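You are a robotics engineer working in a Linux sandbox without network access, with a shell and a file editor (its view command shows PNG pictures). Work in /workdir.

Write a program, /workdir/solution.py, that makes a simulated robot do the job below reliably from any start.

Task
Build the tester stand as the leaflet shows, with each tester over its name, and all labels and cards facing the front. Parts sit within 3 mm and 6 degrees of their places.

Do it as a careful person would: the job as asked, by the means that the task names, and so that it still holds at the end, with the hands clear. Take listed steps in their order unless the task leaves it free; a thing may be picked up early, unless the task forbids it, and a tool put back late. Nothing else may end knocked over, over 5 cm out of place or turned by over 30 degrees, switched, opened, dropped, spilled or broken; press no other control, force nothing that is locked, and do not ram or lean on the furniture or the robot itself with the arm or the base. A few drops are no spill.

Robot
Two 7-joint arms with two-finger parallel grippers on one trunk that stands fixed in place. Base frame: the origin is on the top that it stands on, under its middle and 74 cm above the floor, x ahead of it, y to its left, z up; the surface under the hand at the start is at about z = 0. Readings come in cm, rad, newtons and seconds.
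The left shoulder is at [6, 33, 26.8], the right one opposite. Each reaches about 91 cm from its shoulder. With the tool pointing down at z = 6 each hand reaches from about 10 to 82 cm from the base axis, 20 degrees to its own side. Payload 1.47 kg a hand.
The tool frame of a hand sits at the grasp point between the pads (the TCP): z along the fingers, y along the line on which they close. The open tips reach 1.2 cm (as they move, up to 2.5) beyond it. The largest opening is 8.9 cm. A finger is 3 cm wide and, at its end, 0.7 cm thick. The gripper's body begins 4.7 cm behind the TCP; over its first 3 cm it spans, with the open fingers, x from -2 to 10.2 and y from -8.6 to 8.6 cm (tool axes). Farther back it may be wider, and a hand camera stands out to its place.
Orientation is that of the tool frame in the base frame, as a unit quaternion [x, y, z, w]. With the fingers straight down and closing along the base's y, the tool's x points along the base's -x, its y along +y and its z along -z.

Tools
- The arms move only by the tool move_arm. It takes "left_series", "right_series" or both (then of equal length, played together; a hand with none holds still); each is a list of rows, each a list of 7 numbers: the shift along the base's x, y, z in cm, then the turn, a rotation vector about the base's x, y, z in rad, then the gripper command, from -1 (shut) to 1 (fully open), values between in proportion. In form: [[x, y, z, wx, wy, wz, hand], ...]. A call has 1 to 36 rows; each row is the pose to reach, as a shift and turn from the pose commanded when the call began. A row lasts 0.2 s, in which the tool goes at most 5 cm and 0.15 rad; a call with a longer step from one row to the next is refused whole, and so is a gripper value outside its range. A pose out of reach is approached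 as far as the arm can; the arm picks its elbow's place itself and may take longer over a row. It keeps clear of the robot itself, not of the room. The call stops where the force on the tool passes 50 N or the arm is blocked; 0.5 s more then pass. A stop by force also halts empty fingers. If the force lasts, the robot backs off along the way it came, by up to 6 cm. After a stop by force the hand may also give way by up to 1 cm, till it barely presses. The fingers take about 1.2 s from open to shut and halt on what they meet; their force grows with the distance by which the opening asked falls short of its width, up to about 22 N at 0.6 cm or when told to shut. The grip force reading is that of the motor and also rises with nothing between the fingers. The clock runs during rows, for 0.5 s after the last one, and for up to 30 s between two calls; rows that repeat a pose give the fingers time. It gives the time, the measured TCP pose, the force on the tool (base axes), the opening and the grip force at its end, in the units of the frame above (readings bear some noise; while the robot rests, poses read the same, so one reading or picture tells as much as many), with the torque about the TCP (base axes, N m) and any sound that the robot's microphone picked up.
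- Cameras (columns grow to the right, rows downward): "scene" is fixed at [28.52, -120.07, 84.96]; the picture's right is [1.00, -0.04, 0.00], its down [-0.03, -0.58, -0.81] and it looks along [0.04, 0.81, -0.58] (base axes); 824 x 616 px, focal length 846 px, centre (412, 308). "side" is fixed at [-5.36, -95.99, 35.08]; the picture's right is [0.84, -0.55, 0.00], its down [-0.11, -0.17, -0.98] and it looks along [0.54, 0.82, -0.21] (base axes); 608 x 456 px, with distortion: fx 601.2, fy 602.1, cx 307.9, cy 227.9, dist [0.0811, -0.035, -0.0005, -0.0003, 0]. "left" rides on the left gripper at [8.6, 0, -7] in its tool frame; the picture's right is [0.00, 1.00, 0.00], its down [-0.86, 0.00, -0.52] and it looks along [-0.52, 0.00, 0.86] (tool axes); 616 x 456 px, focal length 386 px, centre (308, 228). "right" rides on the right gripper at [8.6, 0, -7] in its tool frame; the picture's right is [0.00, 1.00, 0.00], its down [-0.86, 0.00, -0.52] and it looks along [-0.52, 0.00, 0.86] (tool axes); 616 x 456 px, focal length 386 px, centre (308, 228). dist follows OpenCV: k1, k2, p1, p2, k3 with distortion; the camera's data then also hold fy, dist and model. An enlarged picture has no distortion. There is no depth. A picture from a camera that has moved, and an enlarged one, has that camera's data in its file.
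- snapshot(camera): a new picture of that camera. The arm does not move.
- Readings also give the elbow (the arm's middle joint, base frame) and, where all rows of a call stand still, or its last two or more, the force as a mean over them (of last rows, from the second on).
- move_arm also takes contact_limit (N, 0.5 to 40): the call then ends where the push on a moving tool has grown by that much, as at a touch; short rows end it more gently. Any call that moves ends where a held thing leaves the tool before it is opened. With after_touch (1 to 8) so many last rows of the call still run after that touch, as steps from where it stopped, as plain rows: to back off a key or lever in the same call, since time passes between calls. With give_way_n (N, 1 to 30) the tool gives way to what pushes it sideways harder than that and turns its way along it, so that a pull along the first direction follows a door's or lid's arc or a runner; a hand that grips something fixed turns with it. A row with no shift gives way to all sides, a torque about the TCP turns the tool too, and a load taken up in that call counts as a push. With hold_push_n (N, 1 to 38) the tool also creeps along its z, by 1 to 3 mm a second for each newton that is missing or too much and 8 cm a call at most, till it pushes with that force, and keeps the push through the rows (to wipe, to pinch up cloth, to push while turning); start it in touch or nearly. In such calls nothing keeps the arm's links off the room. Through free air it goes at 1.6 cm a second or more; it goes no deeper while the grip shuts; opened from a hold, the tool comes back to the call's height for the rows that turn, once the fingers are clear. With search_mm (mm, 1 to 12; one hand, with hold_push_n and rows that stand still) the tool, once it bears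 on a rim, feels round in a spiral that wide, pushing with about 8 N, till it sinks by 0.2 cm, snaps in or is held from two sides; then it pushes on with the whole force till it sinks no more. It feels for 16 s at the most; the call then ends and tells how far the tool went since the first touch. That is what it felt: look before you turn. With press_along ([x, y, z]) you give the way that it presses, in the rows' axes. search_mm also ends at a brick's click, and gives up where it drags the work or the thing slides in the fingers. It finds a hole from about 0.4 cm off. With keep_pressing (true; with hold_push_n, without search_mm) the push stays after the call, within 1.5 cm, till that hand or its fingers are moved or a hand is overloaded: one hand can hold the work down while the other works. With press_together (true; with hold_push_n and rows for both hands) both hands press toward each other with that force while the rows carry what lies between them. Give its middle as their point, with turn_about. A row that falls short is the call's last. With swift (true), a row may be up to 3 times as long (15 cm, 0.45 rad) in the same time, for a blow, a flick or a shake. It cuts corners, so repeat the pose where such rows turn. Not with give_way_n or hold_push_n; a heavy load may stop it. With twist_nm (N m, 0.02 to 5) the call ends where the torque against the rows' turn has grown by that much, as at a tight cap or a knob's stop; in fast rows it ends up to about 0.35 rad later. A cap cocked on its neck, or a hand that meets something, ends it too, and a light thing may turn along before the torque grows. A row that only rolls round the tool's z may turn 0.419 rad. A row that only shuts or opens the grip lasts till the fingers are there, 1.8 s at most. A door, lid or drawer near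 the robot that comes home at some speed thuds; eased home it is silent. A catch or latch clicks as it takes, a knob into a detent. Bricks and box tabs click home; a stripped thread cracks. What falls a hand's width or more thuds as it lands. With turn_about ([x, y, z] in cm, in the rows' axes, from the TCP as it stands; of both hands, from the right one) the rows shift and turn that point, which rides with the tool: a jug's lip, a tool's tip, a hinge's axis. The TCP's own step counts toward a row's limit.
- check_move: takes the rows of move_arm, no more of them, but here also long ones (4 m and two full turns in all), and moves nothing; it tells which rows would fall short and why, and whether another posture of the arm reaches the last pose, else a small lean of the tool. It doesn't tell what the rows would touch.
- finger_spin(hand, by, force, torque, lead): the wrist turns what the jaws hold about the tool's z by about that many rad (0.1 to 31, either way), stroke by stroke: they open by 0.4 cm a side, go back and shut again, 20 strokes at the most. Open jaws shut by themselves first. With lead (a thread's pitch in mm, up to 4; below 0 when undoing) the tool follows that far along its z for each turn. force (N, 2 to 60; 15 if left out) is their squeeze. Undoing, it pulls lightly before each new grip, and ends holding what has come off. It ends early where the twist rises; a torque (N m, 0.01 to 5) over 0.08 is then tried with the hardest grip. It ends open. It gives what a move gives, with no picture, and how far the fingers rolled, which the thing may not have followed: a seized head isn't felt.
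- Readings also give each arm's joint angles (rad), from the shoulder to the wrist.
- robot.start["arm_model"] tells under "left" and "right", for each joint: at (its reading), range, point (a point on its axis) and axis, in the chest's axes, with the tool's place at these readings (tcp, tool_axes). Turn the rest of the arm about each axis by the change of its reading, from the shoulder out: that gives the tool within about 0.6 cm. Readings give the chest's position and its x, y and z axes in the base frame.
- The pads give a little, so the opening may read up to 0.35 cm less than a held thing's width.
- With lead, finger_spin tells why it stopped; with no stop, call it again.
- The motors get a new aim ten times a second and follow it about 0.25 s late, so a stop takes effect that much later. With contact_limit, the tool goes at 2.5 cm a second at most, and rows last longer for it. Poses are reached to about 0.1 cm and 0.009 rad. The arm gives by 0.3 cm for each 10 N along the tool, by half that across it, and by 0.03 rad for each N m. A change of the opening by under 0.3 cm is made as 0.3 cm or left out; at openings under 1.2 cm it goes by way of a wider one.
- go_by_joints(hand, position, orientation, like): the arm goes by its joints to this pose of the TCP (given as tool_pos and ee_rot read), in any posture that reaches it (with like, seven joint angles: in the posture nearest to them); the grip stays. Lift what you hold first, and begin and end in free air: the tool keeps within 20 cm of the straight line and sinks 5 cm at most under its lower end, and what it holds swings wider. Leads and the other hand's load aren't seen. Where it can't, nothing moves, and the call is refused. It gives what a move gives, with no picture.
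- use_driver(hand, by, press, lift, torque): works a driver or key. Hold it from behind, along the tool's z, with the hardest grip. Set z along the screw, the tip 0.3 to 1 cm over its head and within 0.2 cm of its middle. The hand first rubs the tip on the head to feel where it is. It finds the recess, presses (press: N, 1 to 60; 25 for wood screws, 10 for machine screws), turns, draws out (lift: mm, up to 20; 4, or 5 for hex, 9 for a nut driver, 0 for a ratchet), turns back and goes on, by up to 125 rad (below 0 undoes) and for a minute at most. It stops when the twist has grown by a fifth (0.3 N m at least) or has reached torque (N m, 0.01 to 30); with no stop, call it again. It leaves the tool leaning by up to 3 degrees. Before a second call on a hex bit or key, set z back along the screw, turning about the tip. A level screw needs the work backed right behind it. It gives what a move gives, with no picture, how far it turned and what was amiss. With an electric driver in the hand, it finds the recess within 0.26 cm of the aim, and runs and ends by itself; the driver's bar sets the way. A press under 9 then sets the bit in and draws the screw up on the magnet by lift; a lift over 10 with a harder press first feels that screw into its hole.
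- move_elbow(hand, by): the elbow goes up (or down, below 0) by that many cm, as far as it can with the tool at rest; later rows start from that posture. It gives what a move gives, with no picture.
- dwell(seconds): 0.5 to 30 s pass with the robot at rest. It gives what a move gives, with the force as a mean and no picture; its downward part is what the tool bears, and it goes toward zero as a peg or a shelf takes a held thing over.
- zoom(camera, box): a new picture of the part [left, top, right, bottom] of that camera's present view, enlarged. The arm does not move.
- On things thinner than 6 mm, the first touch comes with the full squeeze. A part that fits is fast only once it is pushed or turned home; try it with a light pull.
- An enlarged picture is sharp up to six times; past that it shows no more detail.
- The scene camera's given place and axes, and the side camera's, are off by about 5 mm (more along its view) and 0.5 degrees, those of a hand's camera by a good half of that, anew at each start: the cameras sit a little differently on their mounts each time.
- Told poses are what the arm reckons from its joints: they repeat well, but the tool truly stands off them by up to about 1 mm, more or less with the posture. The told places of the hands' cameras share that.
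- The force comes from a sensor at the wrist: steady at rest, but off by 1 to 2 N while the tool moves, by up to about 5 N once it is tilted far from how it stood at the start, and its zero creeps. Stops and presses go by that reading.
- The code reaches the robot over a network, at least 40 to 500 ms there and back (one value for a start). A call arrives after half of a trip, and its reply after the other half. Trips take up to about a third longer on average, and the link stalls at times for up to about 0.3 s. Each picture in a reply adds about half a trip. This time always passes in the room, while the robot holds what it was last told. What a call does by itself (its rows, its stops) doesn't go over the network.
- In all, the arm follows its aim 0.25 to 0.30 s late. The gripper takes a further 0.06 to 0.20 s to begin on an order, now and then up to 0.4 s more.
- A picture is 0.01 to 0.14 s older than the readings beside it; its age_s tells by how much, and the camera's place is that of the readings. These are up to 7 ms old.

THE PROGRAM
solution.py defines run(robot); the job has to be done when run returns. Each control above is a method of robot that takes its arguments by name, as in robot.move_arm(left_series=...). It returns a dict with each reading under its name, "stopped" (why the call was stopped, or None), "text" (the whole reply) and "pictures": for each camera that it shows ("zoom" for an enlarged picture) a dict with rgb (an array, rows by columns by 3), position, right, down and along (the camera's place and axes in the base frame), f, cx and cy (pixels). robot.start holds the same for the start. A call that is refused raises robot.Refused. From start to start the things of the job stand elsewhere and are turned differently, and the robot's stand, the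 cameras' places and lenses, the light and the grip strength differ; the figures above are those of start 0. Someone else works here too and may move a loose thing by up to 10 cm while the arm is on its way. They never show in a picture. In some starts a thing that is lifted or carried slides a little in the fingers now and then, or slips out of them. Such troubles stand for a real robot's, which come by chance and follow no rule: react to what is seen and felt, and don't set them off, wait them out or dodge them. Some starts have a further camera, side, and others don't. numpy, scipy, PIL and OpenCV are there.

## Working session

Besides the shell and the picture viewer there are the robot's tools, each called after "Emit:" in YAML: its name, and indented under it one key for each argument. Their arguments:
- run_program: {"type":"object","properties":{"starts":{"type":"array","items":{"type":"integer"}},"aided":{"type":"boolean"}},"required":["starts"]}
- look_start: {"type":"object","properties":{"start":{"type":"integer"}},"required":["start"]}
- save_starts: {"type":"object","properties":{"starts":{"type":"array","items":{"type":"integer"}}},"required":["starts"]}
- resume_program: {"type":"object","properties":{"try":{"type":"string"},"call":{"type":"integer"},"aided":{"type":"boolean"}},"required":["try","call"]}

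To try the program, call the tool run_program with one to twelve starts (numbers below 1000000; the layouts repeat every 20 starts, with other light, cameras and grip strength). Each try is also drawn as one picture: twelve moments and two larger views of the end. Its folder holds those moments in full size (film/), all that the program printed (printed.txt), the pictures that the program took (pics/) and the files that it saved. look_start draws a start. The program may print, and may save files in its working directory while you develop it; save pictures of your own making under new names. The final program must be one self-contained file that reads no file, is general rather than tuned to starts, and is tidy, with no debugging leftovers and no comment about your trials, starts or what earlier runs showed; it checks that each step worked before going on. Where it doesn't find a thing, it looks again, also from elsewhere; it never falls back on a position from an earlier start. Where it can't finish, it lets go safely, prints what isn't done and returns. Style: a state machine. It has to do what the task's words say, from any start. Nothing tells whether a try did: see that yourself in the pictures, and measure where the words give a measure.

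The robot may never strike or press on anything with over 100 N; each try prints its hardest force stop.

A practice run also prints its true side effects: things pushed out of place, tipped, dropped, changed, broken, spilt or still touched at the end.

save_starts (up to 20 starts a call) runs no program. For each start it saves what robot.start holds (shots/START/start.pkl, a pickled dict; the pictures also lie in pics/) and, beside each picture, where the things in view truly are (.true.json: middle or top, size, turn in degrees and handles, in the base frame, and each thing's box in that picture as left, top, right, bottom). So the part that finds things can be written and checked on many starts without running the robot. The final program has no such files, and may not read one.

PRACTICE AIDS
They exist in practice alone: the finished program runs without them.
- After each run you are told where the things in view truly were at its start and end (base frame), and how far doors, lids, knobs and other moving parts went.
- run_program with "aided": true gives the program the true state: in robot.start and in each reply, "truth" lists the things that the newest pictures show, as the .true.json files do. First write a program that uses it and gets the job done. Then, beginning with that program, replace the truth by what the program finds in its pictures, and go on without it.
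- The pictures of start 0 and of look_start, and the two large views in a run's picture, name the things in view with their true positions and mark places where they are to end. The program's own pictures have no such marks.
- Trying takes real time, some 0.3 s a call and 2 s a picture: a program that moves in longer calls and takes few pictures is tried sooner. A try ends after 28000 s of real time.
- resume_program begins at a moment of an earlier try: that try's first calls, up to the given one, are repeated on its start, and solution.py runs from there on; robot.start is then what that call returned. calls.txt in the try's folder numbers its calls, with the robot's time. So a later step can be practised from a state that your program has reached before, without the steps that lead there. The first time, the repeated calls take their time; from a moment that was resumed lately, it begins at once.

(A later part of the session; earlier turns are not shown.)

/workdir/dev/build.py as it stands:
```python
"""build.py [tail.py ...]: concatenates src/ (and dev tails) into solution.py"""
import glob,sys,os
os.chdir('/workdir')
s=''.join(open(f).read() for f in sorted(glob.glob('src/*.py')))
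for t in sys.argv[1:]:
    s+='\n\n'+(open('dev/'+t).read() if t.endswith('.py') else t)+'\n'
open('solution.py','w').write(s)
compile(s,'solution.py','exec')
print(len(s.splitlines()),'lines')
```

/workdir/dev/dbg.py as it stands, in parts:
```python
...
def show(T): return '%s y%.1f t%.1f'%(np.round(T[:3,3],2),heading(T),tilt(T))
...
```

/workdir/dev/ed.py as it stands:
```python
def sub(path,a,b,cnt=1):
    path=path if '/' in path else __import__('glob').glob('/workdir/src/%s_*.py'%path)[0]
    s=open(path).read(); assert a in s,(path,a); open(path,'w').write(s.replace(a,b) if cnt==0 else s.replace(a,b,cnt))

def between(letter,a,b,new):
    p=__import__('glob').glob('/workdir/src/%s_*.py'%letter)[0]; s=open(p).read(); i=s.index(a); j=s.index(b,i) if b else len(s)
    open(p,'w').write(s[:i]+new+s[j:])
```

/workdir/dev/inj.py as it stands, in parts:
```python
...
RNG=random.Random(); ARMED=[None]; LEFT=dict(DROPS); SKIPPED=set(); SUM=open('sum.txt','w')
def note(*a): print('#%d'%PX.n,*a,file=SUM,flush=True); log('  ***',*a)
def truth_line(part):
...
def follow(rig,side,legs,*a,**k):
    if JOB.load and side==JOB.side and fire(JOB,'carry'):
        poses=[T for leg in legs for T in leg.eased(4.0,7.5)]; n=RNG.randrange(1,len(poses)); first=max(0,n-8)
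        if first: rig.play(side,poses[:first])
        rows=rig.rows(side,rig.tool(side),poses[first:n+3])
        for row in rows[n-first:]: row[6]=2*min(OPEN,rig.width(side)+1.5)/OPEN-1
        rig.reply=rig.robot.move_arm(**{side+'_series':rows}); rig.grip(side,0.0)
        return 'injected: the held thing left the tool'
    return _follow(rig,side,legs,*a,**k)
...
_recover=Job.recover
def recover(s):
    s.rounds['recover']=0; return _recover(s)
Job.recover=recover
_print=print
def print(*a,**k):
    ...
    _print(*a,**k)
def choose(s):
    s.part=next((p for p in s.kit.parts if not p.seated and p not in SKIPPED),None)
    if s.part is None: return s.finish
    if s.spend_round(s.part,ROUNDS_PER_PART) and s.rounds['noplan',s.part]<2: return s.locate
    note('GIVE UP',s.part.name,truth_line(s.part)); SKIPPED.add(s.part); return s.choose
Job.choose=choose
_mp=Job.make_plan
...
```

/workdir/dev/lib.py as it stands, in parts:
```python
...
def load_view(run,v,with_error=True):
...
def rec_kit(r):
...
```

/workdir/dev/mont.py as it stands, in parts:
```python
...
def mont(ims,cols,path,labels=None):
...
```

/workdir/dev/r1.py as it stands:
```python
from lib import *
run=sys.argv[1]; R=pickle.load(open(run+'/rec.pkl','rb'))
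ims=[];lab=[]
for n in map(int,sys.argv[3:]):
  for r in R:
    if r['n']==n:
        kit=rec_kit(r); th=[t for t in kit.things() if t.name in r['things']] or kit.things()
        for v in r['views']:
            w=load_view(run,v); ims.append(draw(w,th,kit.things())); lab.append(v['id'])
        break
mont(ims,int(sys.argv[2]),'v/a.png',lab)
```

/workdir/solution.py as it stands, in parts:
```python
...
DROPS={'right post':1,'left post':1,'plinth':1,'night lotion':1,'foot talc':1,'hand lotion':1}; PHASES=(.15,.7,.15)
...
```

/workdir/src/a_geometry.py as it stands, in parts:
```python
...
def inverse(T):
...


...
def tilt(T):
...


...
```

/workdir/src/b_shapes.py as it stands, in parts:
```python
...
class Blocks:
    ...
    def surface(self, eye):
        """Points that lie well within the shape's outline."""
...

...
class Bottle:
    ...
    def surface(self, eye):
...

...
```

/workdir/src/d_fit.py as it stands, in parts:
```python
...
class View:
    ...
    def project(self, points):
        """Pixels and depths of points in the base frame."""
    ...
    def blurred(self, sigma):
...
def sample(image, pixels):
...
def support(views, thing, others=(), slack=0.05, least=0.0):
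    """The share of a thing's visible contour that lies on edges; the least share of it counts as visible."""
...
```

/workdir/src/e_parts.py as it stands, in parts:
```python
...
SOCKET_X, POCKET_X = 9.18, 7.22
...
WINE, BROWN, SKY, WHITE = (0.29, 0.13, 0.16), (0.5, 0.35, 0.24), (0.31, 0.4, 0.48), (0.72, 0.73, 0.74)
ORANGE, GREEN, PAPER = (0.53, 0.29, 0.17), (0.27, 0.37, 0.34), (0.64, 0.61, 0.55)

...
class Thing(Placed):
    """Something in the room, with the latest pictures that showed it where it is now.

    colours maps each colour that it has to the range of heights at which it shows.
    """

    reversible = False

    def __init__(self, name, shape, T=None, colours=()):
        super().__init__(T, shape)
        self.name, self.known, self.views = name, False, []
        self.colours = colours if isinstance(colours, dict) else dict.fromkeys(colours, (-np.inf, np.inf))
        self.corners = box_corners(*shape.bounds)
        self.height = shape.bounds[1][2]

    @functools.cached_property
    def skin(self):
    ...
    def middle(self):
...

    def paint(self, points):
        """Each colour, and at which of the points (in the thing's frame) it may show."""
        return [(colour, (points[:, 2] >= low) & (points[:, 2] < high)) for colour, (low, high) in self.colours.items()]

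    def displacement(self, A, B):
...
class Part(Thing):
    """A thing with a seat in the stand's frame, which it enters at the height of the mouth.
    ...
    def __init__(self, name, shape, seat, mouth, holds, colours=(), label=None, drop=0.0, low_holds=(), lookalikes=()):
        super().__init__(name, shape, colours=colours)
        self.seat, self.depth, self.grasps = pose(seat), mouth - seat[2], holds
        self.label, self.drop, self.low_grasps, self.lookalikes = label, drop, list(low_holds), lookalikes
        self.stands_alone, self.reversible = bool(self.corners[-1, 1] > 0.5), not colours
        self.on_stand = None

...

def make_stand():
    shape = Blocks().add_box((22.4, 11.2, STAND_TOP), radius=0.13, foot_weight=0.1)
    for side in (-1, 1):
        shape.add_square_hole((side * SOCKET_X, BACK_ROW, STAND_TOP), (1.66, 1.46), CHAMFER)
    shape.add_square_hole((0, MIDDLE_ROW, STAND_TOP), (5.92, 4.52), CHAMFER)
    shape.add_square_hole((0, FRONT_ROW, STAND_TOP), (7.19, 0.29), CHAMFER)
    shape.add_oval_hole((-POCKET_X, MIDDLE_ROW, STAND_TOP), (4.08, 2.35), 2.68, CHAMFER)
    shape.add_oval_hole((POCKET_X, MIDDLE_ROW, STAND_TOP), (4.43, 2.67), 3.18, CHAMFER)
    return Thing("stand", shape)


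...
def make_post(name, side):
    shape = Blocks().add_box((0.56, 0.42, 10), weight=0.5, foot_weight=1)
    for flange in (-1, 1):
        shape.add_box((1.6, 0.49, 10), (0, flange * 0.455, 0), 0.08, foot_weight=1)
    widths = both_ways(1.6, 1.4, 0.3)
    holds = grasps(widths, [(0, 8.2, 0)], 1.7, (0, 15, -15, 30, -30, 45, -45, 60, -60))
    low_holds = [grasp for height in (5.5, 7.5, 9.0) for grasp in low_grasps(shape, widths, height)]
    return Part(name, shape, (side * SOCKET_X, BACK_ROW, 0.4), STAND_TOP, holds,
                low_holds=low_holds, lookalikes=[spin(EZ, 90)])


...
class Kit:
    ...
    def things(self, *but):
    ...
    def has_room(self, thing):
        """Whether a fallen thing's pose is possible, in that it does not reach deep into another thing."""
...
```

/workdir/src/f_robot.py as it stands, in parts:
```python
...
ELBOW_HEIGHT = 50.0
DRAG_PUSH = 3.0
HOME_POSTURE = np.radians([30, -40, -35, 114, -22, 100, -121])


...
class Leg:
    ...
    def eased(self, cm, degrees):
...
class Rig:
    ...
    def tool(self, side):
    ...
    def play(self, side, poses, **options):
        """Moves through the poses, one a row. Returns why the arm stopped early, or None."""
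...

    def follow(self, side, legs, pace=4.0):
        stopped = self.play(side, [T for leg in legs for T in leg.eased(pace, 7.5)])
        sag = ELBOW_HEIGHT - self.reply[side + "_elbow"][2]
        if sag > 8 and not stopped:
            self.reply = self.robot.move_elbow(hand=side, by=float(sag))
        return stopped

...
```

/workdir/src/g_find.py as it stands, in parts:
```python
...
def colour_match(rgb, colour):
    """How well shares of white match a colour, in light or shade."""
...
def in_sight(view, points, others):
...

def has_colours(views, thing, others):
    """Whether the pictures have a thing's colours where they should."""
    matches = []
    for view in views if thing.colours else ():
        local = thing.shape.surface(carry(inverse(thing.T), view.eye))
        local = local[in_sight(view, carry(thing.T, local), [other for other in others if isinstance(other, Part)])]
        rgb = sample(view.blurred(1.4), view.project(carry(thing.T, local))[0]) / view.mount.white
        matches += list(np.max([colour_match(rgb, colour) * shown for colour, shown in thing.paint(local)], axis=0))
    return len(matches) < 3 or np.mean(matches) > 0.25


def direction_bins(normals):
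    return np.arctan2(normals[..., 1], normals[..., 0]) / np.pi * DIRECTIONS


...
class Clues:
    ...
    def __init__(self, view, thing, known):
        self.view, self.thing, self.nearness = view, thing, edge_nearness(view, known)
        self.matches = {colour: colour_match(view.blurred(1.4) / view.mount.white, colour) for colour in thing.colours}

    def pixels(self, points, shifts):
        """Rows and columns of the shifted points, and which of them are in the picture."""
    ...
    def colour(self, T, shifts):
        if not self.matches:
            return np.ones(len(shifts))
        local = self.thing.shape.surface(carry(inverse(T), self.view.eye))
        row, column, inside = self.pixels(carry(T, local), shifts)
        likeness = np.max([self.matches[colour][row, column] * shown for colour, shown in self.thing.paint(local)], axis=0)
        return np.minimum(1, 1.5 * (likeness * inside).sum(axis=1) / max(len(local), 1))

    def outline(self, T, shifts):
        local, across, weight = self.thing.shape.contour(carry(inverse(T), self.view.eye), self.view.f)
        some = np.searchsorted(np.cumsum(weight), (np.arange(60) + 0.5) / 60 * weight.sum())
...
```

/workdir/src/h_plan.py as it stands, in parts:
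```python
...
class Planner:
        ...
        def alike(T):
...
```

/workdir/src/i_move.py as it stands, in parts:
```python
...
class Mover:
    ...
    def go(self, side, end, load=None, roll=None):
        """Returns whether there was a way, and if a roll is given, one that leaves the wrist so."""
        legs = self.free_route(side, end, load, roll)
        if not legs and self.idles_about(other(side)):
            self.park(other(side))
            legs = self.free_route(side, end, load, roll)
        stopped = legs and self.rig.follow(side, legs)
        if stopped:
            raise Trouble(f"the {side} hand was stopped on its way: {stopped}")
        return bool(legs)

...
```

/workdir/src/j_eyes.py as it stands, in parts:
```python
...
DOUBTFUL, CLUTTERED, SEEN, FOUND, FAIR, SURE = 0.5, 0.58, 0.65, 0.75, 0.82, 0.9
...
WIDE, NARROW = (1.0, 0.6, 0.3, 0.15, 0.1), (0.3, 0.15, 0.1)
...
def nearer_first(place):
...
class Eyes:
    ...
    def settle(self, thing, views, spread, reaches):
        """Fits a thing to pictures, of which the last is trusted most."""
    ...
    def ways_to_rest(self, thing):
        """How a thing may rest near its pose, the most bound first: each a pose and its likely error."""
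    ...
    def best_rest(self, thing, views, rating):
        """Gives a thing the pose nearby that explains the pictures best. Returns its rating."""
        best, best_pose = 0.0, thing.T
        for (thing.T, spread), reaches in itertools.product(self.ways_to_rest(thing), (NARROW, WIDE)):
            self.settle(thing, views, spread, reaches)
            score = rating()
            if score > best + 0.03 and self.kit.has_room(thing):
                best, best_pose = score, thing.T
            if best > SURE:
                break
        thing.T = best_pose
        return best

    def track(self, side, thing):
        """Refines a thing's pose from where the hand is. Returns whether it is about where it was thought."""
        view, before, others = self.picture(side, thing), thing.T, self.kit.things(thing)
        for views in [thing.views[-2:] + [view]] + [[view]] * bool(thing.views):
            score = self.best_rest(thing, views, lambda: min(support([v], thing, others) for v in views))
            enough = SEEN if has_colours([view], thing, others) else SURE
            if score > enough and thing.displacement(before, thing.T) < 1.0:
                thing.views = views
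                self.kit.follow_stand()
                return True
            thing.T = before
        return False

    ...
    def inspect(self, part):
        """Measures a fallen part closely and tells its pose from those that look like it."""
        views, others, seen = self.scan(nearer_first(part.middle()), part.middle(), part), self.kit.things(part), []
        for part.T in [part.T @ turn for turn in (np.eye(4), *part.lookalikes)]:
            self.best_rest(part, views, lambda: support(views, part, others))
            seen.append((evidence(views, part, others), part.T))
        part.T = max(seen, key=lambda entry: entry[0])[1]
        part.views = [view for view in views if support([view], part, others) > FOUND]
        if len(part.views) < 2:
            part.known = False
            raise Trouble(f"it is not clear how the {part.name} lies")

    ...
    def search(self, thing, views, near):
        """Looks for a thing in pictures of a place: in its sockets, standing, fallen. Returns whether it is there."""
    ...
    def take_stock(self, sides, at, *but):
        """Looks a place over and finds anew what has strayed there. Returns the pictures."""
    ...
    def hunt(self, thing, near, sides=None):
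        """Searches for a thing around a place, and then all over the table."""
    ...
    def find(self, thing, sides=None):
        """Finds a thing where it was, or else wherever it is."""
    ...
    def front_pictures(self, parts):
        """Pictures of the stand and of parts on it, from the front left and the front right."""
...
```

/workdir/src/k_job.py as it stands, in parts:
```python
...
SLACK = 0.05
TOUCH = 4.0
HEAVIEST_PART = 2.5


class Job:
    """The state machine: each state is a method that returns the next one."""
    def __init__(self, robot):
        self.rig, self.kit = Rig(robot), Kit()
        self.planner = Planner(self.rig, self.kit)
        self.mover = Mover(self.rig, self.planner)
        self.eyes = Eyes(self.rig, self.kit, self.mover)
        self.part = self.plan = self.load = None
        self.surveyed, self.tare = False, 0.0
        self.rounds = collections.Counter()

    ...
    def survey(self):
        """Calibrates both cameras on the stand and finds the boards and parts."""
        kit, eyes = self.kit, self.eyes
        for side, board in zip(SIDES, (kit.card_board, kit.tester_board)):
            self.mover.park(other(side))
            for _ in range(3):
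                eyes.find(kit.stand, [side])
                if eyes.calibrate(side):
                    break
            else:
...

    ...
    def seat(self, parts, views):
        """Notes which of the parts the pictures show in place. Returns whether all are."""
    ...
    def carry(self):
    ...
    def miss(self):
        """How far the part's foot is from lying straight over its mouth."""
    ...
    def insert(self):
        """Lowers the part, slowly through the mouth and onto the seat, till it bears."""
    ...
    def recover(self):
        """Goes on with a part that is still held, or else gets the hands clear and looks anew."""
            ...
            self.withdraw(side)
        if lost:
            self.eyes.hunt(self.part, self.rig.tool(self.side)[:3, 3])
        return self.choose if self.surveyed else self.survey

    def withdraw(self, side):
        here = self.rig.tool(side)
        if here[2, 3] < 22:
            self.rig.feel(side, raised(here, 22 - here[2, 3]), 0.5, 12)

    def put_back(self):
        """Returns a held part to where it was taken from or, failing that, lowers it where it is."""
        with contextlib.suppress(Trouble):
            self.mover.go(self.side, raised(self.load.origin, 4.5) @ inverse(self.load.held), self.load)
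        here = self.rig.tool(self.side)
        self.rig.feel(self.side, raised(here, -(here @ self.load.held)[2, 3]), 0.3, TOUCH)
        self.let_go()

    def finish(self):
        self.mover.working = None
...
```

View /workdir/v/a.png

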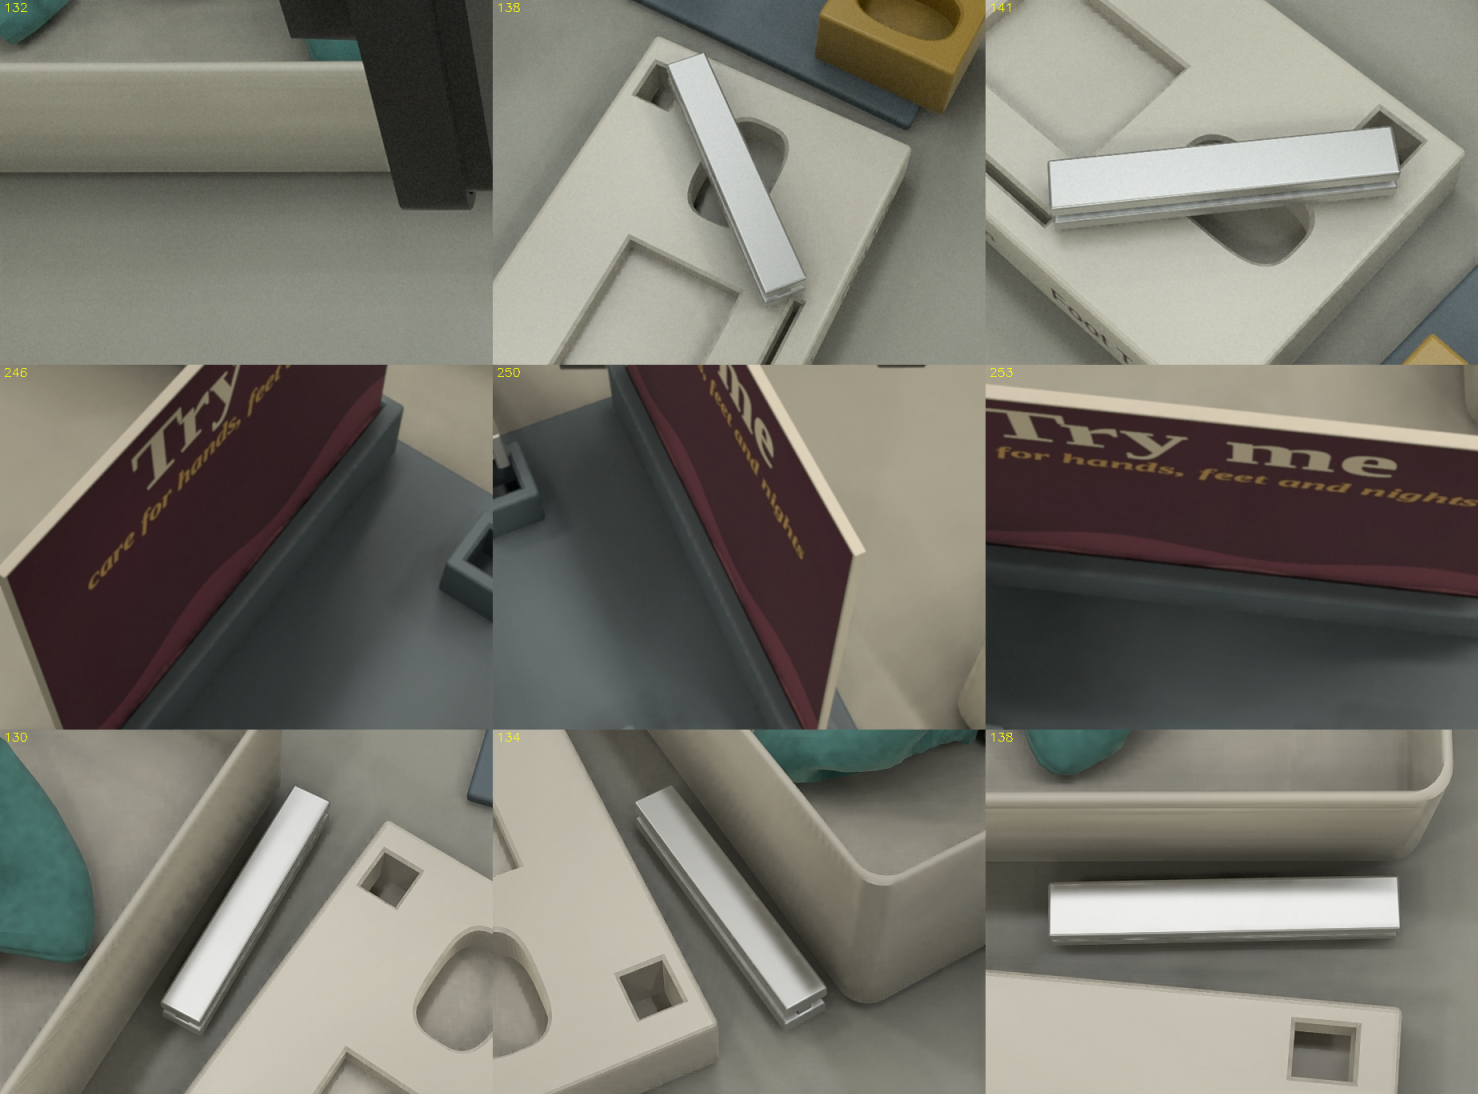

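```bash
cd /workdir && cat > dev/t8.py <<'EOF'
from lib import *
for run in sorted(glob.glob('/workdir/runs/0[23]*_start*')):
    if not os.path.exists(run+'/rec.pkl') or int(os.path.basename(run)[:3])<23: continue
    R=pickle.load(open(run+'/rec.pkl','rb')); out={}
    for r in R:
        if r['tag'] in('track','inspect') and 'post' in r['things'][0]:
            kit=rec_kit(r); th=[t for t in kit.parts if t.name==r['things'][0]][0]
            for v in r['views']:
                w=load_view(run,v); low,high=th.shape.bounds
                pts=low+(high-low)*np.array(list(itertools.product((.3,.7),(.3,.7),(.35,.5,.65,.8))))
                P=carry(th.T,pts); P=P[in_sight(w,P,[t for t in kit.things(th) if isinstance(t,Part)])]
                if len(P)>3: out.setdefault(th.fallen,[]).append(np.median(sample(w.blurred(1.4),w.project(P)[0])/w.mount.white,0))
    for k,v in out.items():
        v=np.array(v); lv=v.max(1); print(os.path.basename(run),'fallen' if k else 'up',len(v),'level',np.percentile(lv,[0,50,100]),'tint',np.median(v/lv[:,None],0),'worst',np.linalg.norm(v/lv[:,None]-(.93,.96,1),axis=1).max().round(2))
EOF
cd dev && python3 t8.py; cd .. && python3 dev/r1.py runs/030_start0 3 144; grep mounts runs/030_start0/log.txt
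```

```text
023_start24 up 6 level [0.37 0.42 0.51] tint [0.77 0.89 1.  ] worst 0.21
  mounts [array([ 0.01, -0.35,  0.15,  0.21, -0.17,  0.23]), array([-0.04,  0.17, -0.1 , -0.03, -0.22,  0.37])]Traceback (most recent call last):
  File "/workdir/dev/t8.py", line 9, in <module>
    w=load_view(run,v); low,high=th.shape.bounds
  File "/workdir/dev/lib.py", line 36, in load_view
    m=Mount(); m.T=v['mount'].copy(); m.white=v.get('white'); o=View(load_pic(run,v['id']),v.get('side'),m,Placed(v['error'].copy()) if with_error else None,hands); o.id=v['id']; o.truth=v['truth']; return o
                                                                     ~~~~~~~~^^^^^^^^^^^^^
  File "/workdir/dev/lib.py", line 31, in load_pic
    id=pic_map(run)[int(id.split('_')[0])]
       ~~~~~~~~~~~~^^^^^^^^^^^^^^^^^^^^^^^
KeyError: 93
```

View /workdir/v/a.png

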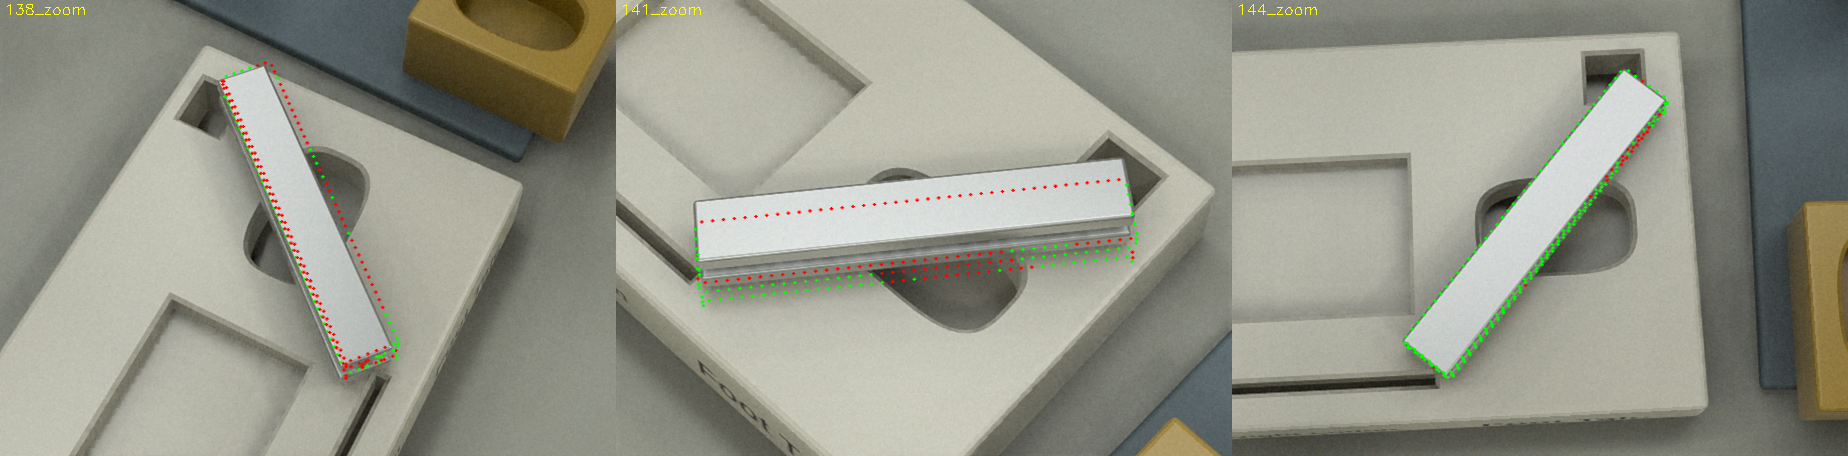

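```bash
cd /workdir/dev && sed -i 's/^                w=load_view(run,v); low,high=th.shape.bounds/                try: w=load_view(run,v)\n                except KeyError: continue\n                low,high=th.shape.bounds/' t8.py && python3 t8.py; du -sh ../runs; df -h /workdir | tail -1
```

```text
023_start24 up 6 level [0.37 0.42 0.51] tint [0.77 0.89 1.  ] worst 0.21
023_start25 up 2 level [0.41 0.44 0.48] tint [0.79 0.9  1.  ] worst 0.15
023_start33 up 6 level [0.36 0.4  1.03] tint [0.81 0.91 1.  ] worst 0.19
029_start15 up 6 level [0.35 0.42 0.47] tint [0.76 0.88 1.  ] worst 0.21
029_start16 up 6 level [0.34 0.38 0.45] tint [0.77 0.88 1.  ] worst 0.21
029_start17 up 6 level [0.37 0.38 0.46] tint [0.8 0.9 1. ] worst 0.16
029_start19 up 6 level [0.35 0.39 0.4 ] tint [0.78 0.89 1.  ] worst 0.21
030_start0 up 12 level [0.33 0.38 0.55] tint [0.81 0.91 1.  ] worst 0.19
030_start0 fallen 15 level [0.87 1.26 1.39] tint [0.89 0.92 1.  ] worst 0.07
030_start1 up 12 level [0.4  0.46 0.49] tint [0.78 0.89 1.  ] worst 0.19
030_start2 up 9 level [0.34 0.38 0.42] tint [0.78 0.9  1.  ] worst 0.18
030_start2 fallen 8 level [0.85 1.34 1.53] tint [0.88 0.91 1.  ] worst 0.07
030_start3 up 9 level [0.3  0.36 0.4 ] tint [0.8  0.91 1.  ] worst 0.18
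3.8G	../runs
/dev/vda        252G  5.3G   76G   7% /
```

```bash
cd /workdir && ls v | head -40; ls runs | head -50 | tr '\n' ' '; ls runs/001*/pics | head -30
```

```text
a.png
all.txt
b.png
c.png
o1.txt
o2.txt
p1.txt
p2.txt
sc0.png
sc1.png
sc2.png
sc3.png
002_start0 003_start0 004_start0 005_start0 006_start0 007_start6 008_start0 009_start0 010_start0 011_start1 011_start10 011_start2 011_start3 011_start4 011_start5 011_start6 011_start7 011_start8 011_start9 012_start0 012_start3 013_start0 013_start3 014_start1 014_start2 014_start4 014_start5 014_start6 014_start7 014_start8 014_start9 016_start6 017_start5 017_start6 017_start7 018_start5 018_start6 018_start9 019_start0 020_start5 021_start5 022_start5 023_start24 023_start25 023_start33 024_start33 024_start6 025_start33 025_start6 026_start0 ls: cannot access 'runs/001*/pics': No such file or directory
```

```bash
cd /workdir && ls runs/002_start0/pics | head -40 | tr '\n' ' '; python3 -c "
import cv2,glob,sys
sys.path.insert(0,'dev')
from mont import mont
f=sorted(glob.glob('runs/002_start0/pics/*.png'))[4:16]
mont([cv2.resize(cv2.imread(x),(308,228),interpolation=cv2.INTER_AREA) for x in f],6,'v/a.png',[x[-13:-4] for x in f])"
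```

```text
000_left.json 000_left.png 000_right.json 000_right.png 000_scene.json 000_scene.png 000_side.json 000_side.png 001_zoom.json 001_zoom.png 003_right.json 003_right.png 004_zoom.json 004_zoom.png 005_zoom.json 005_zoom.png 006_zoom.json 006_zoom.png 007_zoom.json 007_zoom.png 010_right.json 010_right.png 012_left.json 012_left.png 014_left.json 014_left.png 
```

View /workdir/v/a.png

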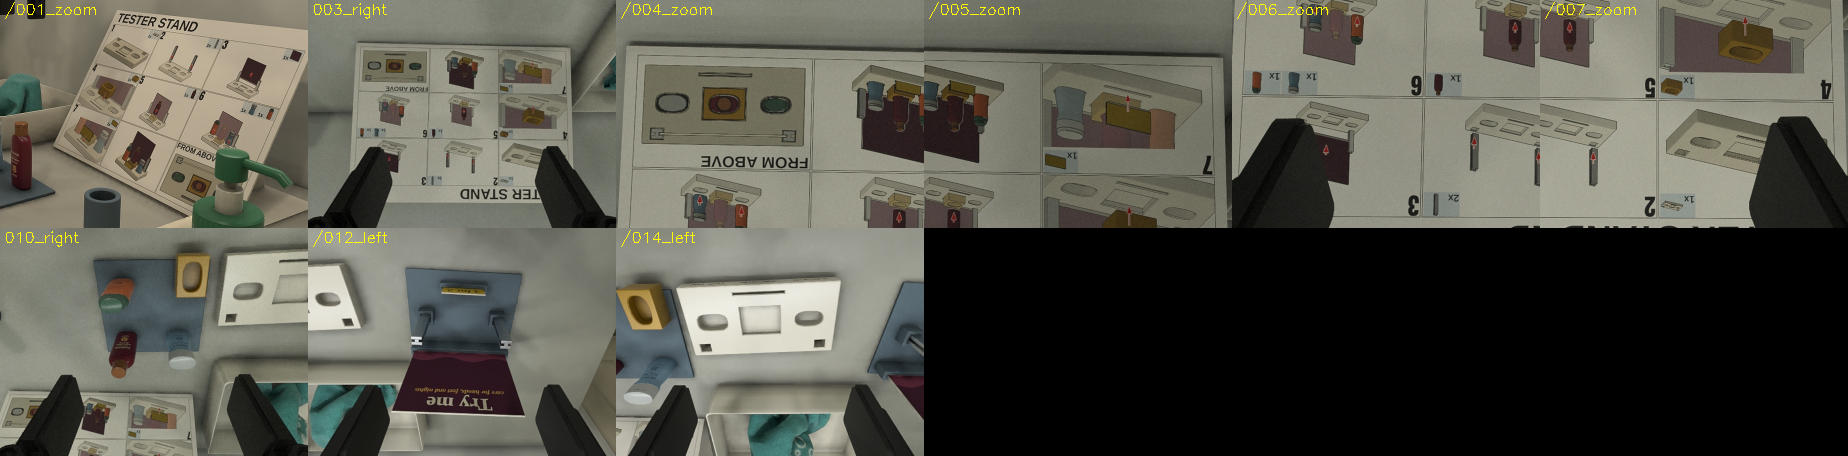

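```bash
cd /workdir && python3 - <<'EOF'
import sys; sys.path.insert(0,'dev')
from ed import *
# colours by pose
sub('e','''    def paint(self, points):
        """Each colour, and at which of the points (in the thing's frame) it may show."""
        return [(colour, (points[:, 2] >= low) & (points[:, 2] < high)) for colour, (low, high) in self.colours.items()]
''','''    def paint(self, T, points):
        """Each colour that it has at a pose, and at which of the points (in its own frame) that may show."""
        return [(colour, (points[:, 2] >= low) & (points[:, 2] < high)) for colour, (low, high) in self.colours.items()]
''')
sub('e','''    reversible = False

    def __init__(self, name, shape, T=None''','''    reversible = False

    def __init__(self, name, shape, T=None''')
sub('e','''        self.stands_alone, self.reversible = bool(self.corners[-1, 1] > 0.5), not colours
''','''        self.stands_alone = bool(self.corners[-1, 1] > 0.5)
''')
sub('e','''def make_stand():''','''class Post(Part):
    """Both its ends are alike. It mirrors its surroundings, so it has a colour only when it lies under the lights."""

    reversible = True

    def paint(self, T, points):
        return [(SHEEN, np.ones(len(points), bool))] if 50 < tilt(T) < 130 else []


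def make_stand():''')
sub('e','''    return Part(name, shape, (side * SOCKET_X''','''    return Post(name, shape, (side * SOCKET_X''')
sub('e','''ORANGE, GREEN, PAPER = (0.53, 0.29, 0.17), (0.27, 0.37, 0.34), (0.64, 0.61, 0.55)''','''ORANGE, GREEN, PAPER, SHEEN = (0.53, 0.29, 0.17), (0.27, 0.37, 0.34), (0.64, 0.61, 0.55), (0.98, 1.02, 1.12)''')
between('g','def has_colours(views, thing, others):','def direction_bins','''def has_colours(views, thing, others):
    """Whether the pictures have a thing's colours where they should."""
    matches = []
    for view in views:
        local = thing.shape.surface(carry(inverse(thing.T), view.eye))
        local = local[in_sight(view, carry(thing.T, local), [other for other in others if isinstance(other, Part)])]
        paint = thing.paint(thing.T, local)
        if paint:
            rgb = sample(view.blurred(1.4), view.project(carry(thing.T, local))[0]) / view.mount.white
            matches += list(np.max([colour_match(rgb, colour) * shown for colour, shown in paint], axis=0))
    return len(matches) < 3 or np.mean(matches) > 0.25


''')
sub('g','''        self.matches = {colour: colour_match(view.blurred(1.4) / view.mount.white, colour) for colour in thing.colours}
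''','''        self.match = functools.cache(lambda colour: colour_match(view.blurred(1.4) / view.mount.white, colour))
''')
between('g','''        if not self.matches:''','''        return np.minimum(1, 1.5 * (likeness''','''        local = self.thing.shape.surface(carry(inverse(T), self.view.eye))
        paint = self.thing.paint(T, local)
        if not paint:
            return np.ones(len(shifts))
        row, column, inside = self.pixels(carry(T, local), shifts)
        likeness = np.max([self.match(colour)[row, column] * shown for colour, shown in paint], axis=0)
''')
# keep the errors that belong to the best fit
between('j','''        best, best_pose = 0.0, thing.T
        for (thing.T, spread), reaches''','''    def track(self''','''        best, kept = 0.0, [(thing, thing.T)]
        for (thing.T, spread), reaches in itertools.product(self.ways_to_rest(thing), (NARROW, WIDE)):
            self.settle(thing, views, spread, reaches)
            score = rating()
            if score > best + 0.03 and self.kit.has_room(thing):
                best, kept = score, [(holder, holder.T) for holder in (thing, *(view.error for view in views))]
            if best > SURE:
                break
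        for holder, T in kept:
            holder.T = T
        return best

''')
sub('j','''        part.T = max(seen, key=lambda entry: entry[0])[1]
''','''        part.T = max(seen, key=lambda entry: entry[0])[1]
        self.best_rest(part, views, lambda: support(views, part, others))
''')
# gentle carrying
sub('f','''    def follow(self, side, legs, pace=4.0):
        stopped = self.play(side, [T for leg in legs for T in leg.eased(pace, 7.5)])''','''    def follow(self, side, legs, pace=BRISK):
        stopped = self.play(side, [T for leg in legs for T in leg.eased(*pace)])''')
sub('f','DRAG_PUSH = 3.0\n','DRAG_PUSH = 3.0\nBRISK, GENTLE = (4.0, 7.5), (1.3, 4.5)\n')
sub('i','self.rig.follow(side, legs)\n        if stopped','self.rig.follow(side, legs, GENTLE if load else BRISK)\n        if stopped')
sub('k','''            for _ in range(3):
                if round_ and self.miss() < SLACK:''','''            for _ in range(5 if round_ else 2):
                if round_ and self.miss() < SLACK:''')
sub('k','''        if lost:
            self.eyes.hunt(self.part, self.rig.tool(self.side)[:3, 3])
        return self.choose if self.surveyed else self.survey
''','''        if lost:
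            self.fell_at, self.part.known = self.rig.tool(self.side)[:3, 3], False
        return self.survey if not self.surveyed else self.assess if self.fell_at is not None else self.choose

    def assess(self):
        """Finds a part that fell, and checks what it may have hit."""
        place, self.fell_at = self.fell_at, None
        views = self.eyes.take_stock(nearer_first(place), place)
        hit = [part for part in self.kit.parts if part.seated and np.linalg.norm(part.middle() - place) < 22]
        found = self.eyes.search(self.part, views, place)
        if hit and not self.seat(hit, self.eyes.front_pictures(hit)):
            for part in hit:
                if not part.seated:
                    self.eyes.find(part)
        if not found:
            self.eyes.hunt(self.part, place)
        return self.choose
''')
sub('k','self.part = self.plan = self.load = None','self.part = self.plan = self.load = self.fell_at = None')
sub('dev/inj.py','leg.eased(4.0,7.5)]; n=RNG.randrange(1,len(poses)); first=max(0,n-8)','leg.eased(*GENTLE)]; n=RNG.randrange(1,len(poses)); first=max(0,n-8)')
between('dev/inj.py' and 'k','XXXX' if 0 else '    def withdraw','    def withdraw','')
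s=open('dev/inj.py').read()
i=s.index('def choose(s):'); j=s.index('Job.choose=choose')
s=s[:i]+'''_choose=Job.choose
def choose(s):
    part=next((p for p in s.kit.parts if not p.seated),None)
    if time.time()-T0>CAP or s.rounds['noplan',part]>=2 or s.rounds[part]>7:
        note('GIVE UP',part and part.name,part and truth_line(part)); return None
    if not any(LEFT.values()) and all(p.seated for p in s.kit.parts if p.name in DROPS): note('ALL DONE'); return None
    return _choose(s)
'''+s[j:]
s=s.replace("def recover(s):\n","def recover(s):\n    if time.time()-T0>CAP: note('CAP'); return None\n")
open('dev/inj.py','w').write(s)
EOF
grep -n "reversible" src/*.py; sed -n '/def recover/,/def withdraw/p' src/k_job.py
```

```text
src/e_parts.py:80:    reversible = False
src/e_parts.py:107:        alike = self.reversible | (self.corners[:, None, 2] == self.corners[:, 2])
src/e_parts.py:155:    reversible = True
src/g_find.py:132:                 if tip <= 90 or not thing.reversible]
src/h_plan.py:288:            return [T] + [T @ upended(part.height)] * (part.reversible and part.fallen)
    def recover(self):
        """Goes on with a part that is still held, or else gets the hands clear and looks anew."""
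        if not self.spend_round("recover", 12):
            return self.finish
        if self.load and self.holds():
            self.withdraw(self.side)
            self.eyes.find(self.kit.stand, [other(self.side)])
            return self.carry
        lost, self.load, self.mover.working = self.load, None, None
        for side in SIDES:
            if self.rig.opening[side] == 0:
                self.rig.grip(side, self.plan.grasp.release_opening)
            self.withdraw(side)
        if lost:
            self.fell_at, self.part.known = self.rig.tool(self.side)[:3, 3], False
        return self.survey if not self.surveyed else self.assess if self.fell_at is not None else self.choose

    def assess(self):
        """Finds a part that fell, and checks what it may have hit."""
        place, self.fell_at = self.fell_at, None
        views = self.eyes.take_stock(nearer_first(place), place)
        hit = [part for part in self.kit.parts if part.seated and np.linalg.norm(part.middle() - place) < 22]
        found = self.eyes.search(self.part, views, place)
        if hit and not self.seat(hit, self.eyes.front_pictures(hit)):
            for part in hit:
                if not part.seated:
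                    self.eyes.find(part)
        if not found:
            self.eyes.hunt(self.part, place)
        return self.choose

    def withdraw(self, side):
```

```bash
cd /workdir && python3 - <<'EOF'
import sys; sys.path.insert(0,'dev')
from ed import *
between('k','''        if lost:
            self.fell_at''','    def withdraw','''        if lost:
            return self.assess
        return self.choose if self.surveyed else self.survey

    def assess(self):
        """Finds a part that fell, and checks the seated ones, which it may have hit."""
        self.eyes.hunt(self.part, self.rig.tool(self.side)[:3, 3])
        seated = [part for part in self.kit.parts if part.seated]
        if seated:
            self.seat(seated, self.eyes.front_pictures(seated))
        return self.choose

''')
sub('k','self.part = self.plan = self.load = self.fell_at = None','self.part = self.plan = self.load = None')
sub('k','''        lost, self.load, self.mover.working = self.load, None, None
''','''        lost, self.load, self.mover.working = self.load, None, None
        if self.plan:
            self.plan.grasp.cost += FAILURE_COST
''')
sub('k','HEAVIEST_PART = 2.5\n','HEAVIEST_PART = 2.5\nFAILURE_COST = 0.4\n')
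EOF
python3 dev/build.py dbg.py "DROPS={'right post':1,'left post':1,'plinth':1,'night lotion':1,'foot talc':1,'hand lotion':1}; PHASES=(.1,.85,.05); CAP=2100" inj.py
```

```text
2548 lines
```

Emit:
run_program:
  starts: [8,10,11,12]
  aided: true

```text
start 8: the program ran to its end; ended at 1498 s after 939 calls; force stops 0; side effects: none; picture: runs/031_start8/film.png
truly, at the start (base frame, cm): tester stand middle [33.4, 8.2, 1.2], turned -88.0 degrees; plinth middle [26.6, -14.3, 2.2], turned -113.0 degrees; night lotion tester middle [32.4, -26.4, 5.9], turned -43.0 degrees; hand lotion tester middle [26.2, -24.8, 5.4], turned 78.0 degrees; foot talc tester middle [32.4, -14.8, 4.8], turned -91.0 degrees; grooved post middle [30.1, 37.7, 5.8], turned -88.0 degrees; grooved post middle [30.4, 24.8, 5.8], turned -88.0 degrees; header card middle [37.0, 31.4, 9.3], turned -88.0 degrees; price ticket middle [25.0, 31.1, 2.7], turned -88.0 degrees; card board middle [30.8, 31.3, 1.9], turned -88.0 degrees; tester board middle [27.6, -19.2, 0.3], turned -91.0 degrees; baby t-shirt middle [54.1, 7.9, 3.8], its own corners (two of the hem, then the upper outer ends) [[49.3, 4.4, 0.6], [52.6, 5.8, 0.6], [62.3, 2.9, 1.1], [50.5, 17.2, 0.5]], the middle of its top edge [62.2, 12.4, 1.1], 24% lying open; linen basket middle [53.5, 9.0, 3.5], turned -90.0 degrees; tester stand leaflet middle [56.8, -33.2, 13.3], turned -84.0 degrees
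truly, at the end (base frame, cm): tester stand middle [33.4, 8.2, 1.2], turned -88.0 degrees; plinth middle [33.2, 8.2, 3.2], turned -88.0 degrees; night lotion tester middle [33.1, 8.3, 8.6], turned -90.0 degrees; hand lotion tester middle [33.0, 15.4, 5.7], turned -89.0 degrees; foot talc tester middle [33.4, 0.9, 5.1], turned -90.0 degrees; grooved post middle [37.3, 17.4, 5.4], turned 92.0 degrees; grooved post middle [37.8, -0.8, 5.4], turned 92.0 degrees; header card middle [37.6, 8.2, 10.9], turned -88.0 degrees; price ticket middle [25.0, 31.1, 2.7], turned -88.0 degrees; card board middle [30.8, 31.3, 1.9], turned -88.0 degrees; baby t-shirt middle [54.1, 7.9, 3.8], its own corners (two of the hem, then the upper outer ends) [[49.3, 4.3, 0.6], [52.7, 5.8, 0.6], [62.3, 2.9, 1.1], [50.5, 17.2, 0.5]], the middle of its top edge [62.3, 12.4, 1.1], 24% lying open; linen basket middle [53.5, 9.0, 3.5], turned -90.0 degrees; tester board middle [27.6, -19.2, 0.3], turned -91.0 degrees
Trouble: the left hand was stopped on its way: injected: the held thing left the tool.
Trouble: the left post did not come up.
Trouble: the left hand was stopped on its way: injected: the held thing left the tool.
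Trouble: the left hand was stopped on its way: injected: the held thing left the tool.
Trouble: the foot talc did not come up.
Trouble: the right hand was stopped on its way: injected: the held thing left the tool.

start 10: the program ran to its end; ended at 301 s after 152 calls; force stops 0; side effects: none; picture: runs/031_start10/film.png
truly, at the start (base frame, cm): tester stand middle [27.1, -8.1, 1.2], turned -93.0 degrees; plinth middle [23.2, -30.4, 2.2], turned -179.0 degrees; night lotion tester middle [35.6, -38.9, 5.9], turned -166.0 degrees; hand lotion tester middle [26.7, -38.3, 5.4], turned -90.0 degrees; foot talc tester middle [34.3, -28.3, 4.8], turned -7.0 degrees; grooved post middle [30.4, 26.2, 5.8], turned -89.0 degrees; grooved post middle [30.7, 13.2, 5.8], turned -89.0 degrees; header card middle [37.2, 19.8, 9.3], turned -89.0 degrees; price ticket middle [25.2, 19.5, 2.7], turned -89.0 degrees; baby t-shirt middle [54.1, -7.0, 3.8], its own corners (two of the hem, then the upper outer ends) [[49.3, -10.6, 0.6], [52.6, -9.2, 0.6], [62.3, -12.1, 1.1], [50.5, 2.2, 0.5]], the middle of its top edge [62.2, -2.5, 1.1], 24% lying open; linen basket middle [53.5, -6.0, 3.5], turned -90.0 degrees; tester board middle [31.5, -33.5, 0.3], turned -90.0 degrees; card board middle [31.0, 19.7, 1.9], turned -89.0 degrees; tester stand leaflet middle [58.1, -44.8, 13.3], turned -86.0 degrees
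truly, at the end (base frame, cm): tester stand middle [27.1, -8.1, 1.2], turned -93.0 degrees; plinth middle [23.2, -30.4, 2.2], turned -179.0 degrees; night lotion tester middle [35.6, -38.9, 5.9], turned -166.0 degrees; hand lotion tester middle [26.7, -38.3, 5.4], turned -90.0 degrees; foot talc tester middle [34.3, -28.3, 4.8], turned -7.0 degrees; grooved post middle [30.4, 26.2, 5.8], turned -89.0 degrees; grooved post middle [36.0, -1.5, 0.8], turned -80.0 degrees; header card middle [37.2, 19.8, 9.3], turned -89.0 degrees; price ticket middle [25.2, 19.5, 2.7], turned -89.0 degrees; pump head middle [31.0, -82.0, 18.9], turned -90.0 degrees; tester stand leaflet middle [58.1, -44.8, 13.3], turned -86.0 degrees; screw collar middle [31.0, -80.0, 13.5], turned -90.0 degrees; lotion pump middle [31.0, -80.0, 12.0], turned -90.0 degrees; tester board middle [31.5, -33.5, 0.3], turned -90.0 degrees
Trouble: the left hand was stopped on its way: injected: the held thing left the tool.
Trouble: no hand can take the right post.
Trouble: no hand can take the right post.

start 11: the program ran to its end; ended at 1616 s after 836 calls; force stops 0; side effects: none; picture: runs/031_start11/film.png
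truly, at the start (base frame, cm): tester stand middle [23.4, -3.6, 1.2], turned -76.0 degrees; plinth middle [23.8, -23.0, 2.2], turned -56.0 degrees; night lotion tester middle [31.0, -31.6, 5.9], turned 45.0 degrees; hand lotion tester middle [23.1, -35.2, 5.4], turned -75.0 degrees; foot talc tester middle [30.0, -23.7, 4.8], turned -75.0 degrees; grooved post middle [26.0, 28.0, 5.8], turned -90.0 degrees; grooved post middle [26.0, 15.0, 5.8], turned -90.0 degrees; header card middle [32.7, 21.5, 9.3], turned -90.0 degrees; price ticket middle [20.7, 21.5, 2.7], turned -90.0 degrees; baby t-shirt middle [49.1, -2.0, 3.8], its own corners (two of the hem, then the upper outer ends) [[44.3, -5.6, 0.6], [47.6, -4.2, 0.6], [57.3, -7.1, 1.1], [45.5, 7.2, 0.5]], the middle of its top edge [57.2, 2.5, 1.1], 24% lying open; linen basket middle [48.5, -1.0, 3.5], turned -90.0 degrees; tester stand leaflet middle [52.5, -40.5, 13.3], turned -86.0 degrees; card board middle [26.5, 21.5, 1.9], turned -90.0 degrees; tester board middle [26.5, -29.3, 0.3], turned -75.0 degrees
truly, at the end (base frame, cm): tester stand middle [23.4, -3.6, 1.2], turned -76.0 degrees; plinth middle [25.4, -17.6, 2.9], turned 111.0 degrees; night lotion tester middle [31.0, -31.6, 5.9], turned 45.0 degrees; hand lotion tester middle [23.1, -35.2, 5.4], turned -75.0 degrees; foot talc tester middle [30.0, -23.7, 4.8], turned -75.0 degrees; grooved post middle [25.3, 6.2, 5.4], turned -76.0 degrees; grooved post middle [29.6, -11.6, 5.4], turned -76.0 degrees; header card middle [27.5, -2.6, 10.9], turned -77.0 degrees; price ticket middle [20.7, 21.5, 2.7], turned -90.0 degrees; tester board middle [26.5, -29.3, 0.3], turned -75.0 degrees; baby t-shirt middle [49.1, -2.0, 3.8], its own corners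 (two of the hem, then the upper outer ends) [[44.3, -5.6, 0.6], [47.6, -4.2, 0.6], [57.3, -7.1, 1.1], [45.5, 7.2, 0.5]], the middle of its top edge [57.2, 2.5, 1.1], 24% lying open
Trouble: the right hand was stopped on its way: injected: the held thing left the tool.
Trouble: the right hand was stopped on its way: injected: the held thing left the tool.
Trouble: the right hand was stopped on its way: fell short.
Trouble: the left hand was stopped on its way: injected: the held thing left the tool.
Trouble: it is not clear how the plinth lies.
Trouble: it is not clear how the plinth lies.
Trouble: it is not clear how the plinth lies.
Trouble: it is not clear how the plinth lies.
Trouble: it is not clear how the plinth lies.
Trouble: it is not clear how the plinth lies.
Trouble: it is not clear how the plinth lies.
Trouble: it is not clear how the plinth lies.

start 12: the program ran to its end; ended at 767 s after 484 calls; force stops 0; side effects: none; picture: runs/031_start12/film.png
truly, at the start (base frame, cm): tester stand middle [31.7, -2.9, 1.2], turned -89.0 degrees; plinth middle [29.1, -22.8, 2.2], turned 5.0 degrees; night lotion tester middle [33.9, -30.0, 5.9], turned -22.0 degrees; hand lotion tester middle [25.6, -31.0, 5.4], turned -97.0 degrees; foot talc tester middle [36.2, -22.9, 4.8], turned -97.0 degrees; grooved post middle [31.0, 28.0, 5.8], turned -90.0 degrees; grooved post middle [31.0, 15.0, 5.8], turned -90.0 degrees; header card middle [37.7, 21.5, 9.3], turned -90.0 degrees; price ticket middle [25.7, 21.5, 2.7], turned -90.0 degrees; card board middle [31.5, 21.5, 1.9], turned -90.0 degrees; baby t-shirt middle [54.1, -2.0, 3.8], its own corners (two of the hem, then the upper outer ends) [[49.3, -5.6, 0.6], [52.6, -4.2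, 0.6], [62.3, -7.1, 1.1], [50.5, 7.2, 0.5]], the middle of its top edge [62.2, 2.5, 1.1], 24% lying open; linen basket middle [53.5, -1.0, 3.5], turned -90.0 degrees; tester board middle [30.9, -26.8, 0.3], turned -97.0 degrees; tester stand leaflet middle [56.0, -41.1, 13.3], turned -80.0 degrees
truly, at the end (base frame, cm): tester stand middle [31.7, -2.9, 1.2], turned -89.0 degrees; plinth middle [27.9, -25.5, 2.2], turned 2.0 degrees; night lotion tester middle [33.9, -30.0, 5.9], turned -22.0 degrees; hand lotion tester middle [25.6, -31.0, 5.4], turned -97.0 degrees; foot talc tester middle [36.2, -22.9, 4.8], turned -97.0 degrees; grooved post middle [35.7, 6.4, 5.4], turned -88.0 degrees; grooved post middle [36.1, -11.9, 5.4], turned -87.0 degrees; header card middle [35.9, -2.8, 10.9], turned -89.0 degrees; price ticket middle [25.7, 21.5, 2.7], turned -90.0 degrees; pump head middle [31.0, -77.0, 18.9], turned -90.0 degrees; screw collar middle [31.0, -75.0, 13.5], turned -90.0 degrees; lotion pump middle [31.0, -75.0, 12.0], turned -90.0 degrees; tester stand leaflet middle [56.0, -41.1, 13.3], turned -80.0 degrees; bulk lotion bottle middle [31.0, -75.0, 6.9], turned -90.0 degrees
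Trouble: the left hand was stopped on its way: injected: the held thing left the tool.
Trouble: the left hand was stopped on its way: injected: the held thing left the tool.
Trouble: the fingers met something at the plinth.
Trouble: no hand can take the plinth.
Trouble: no hand can take the plinth.
```

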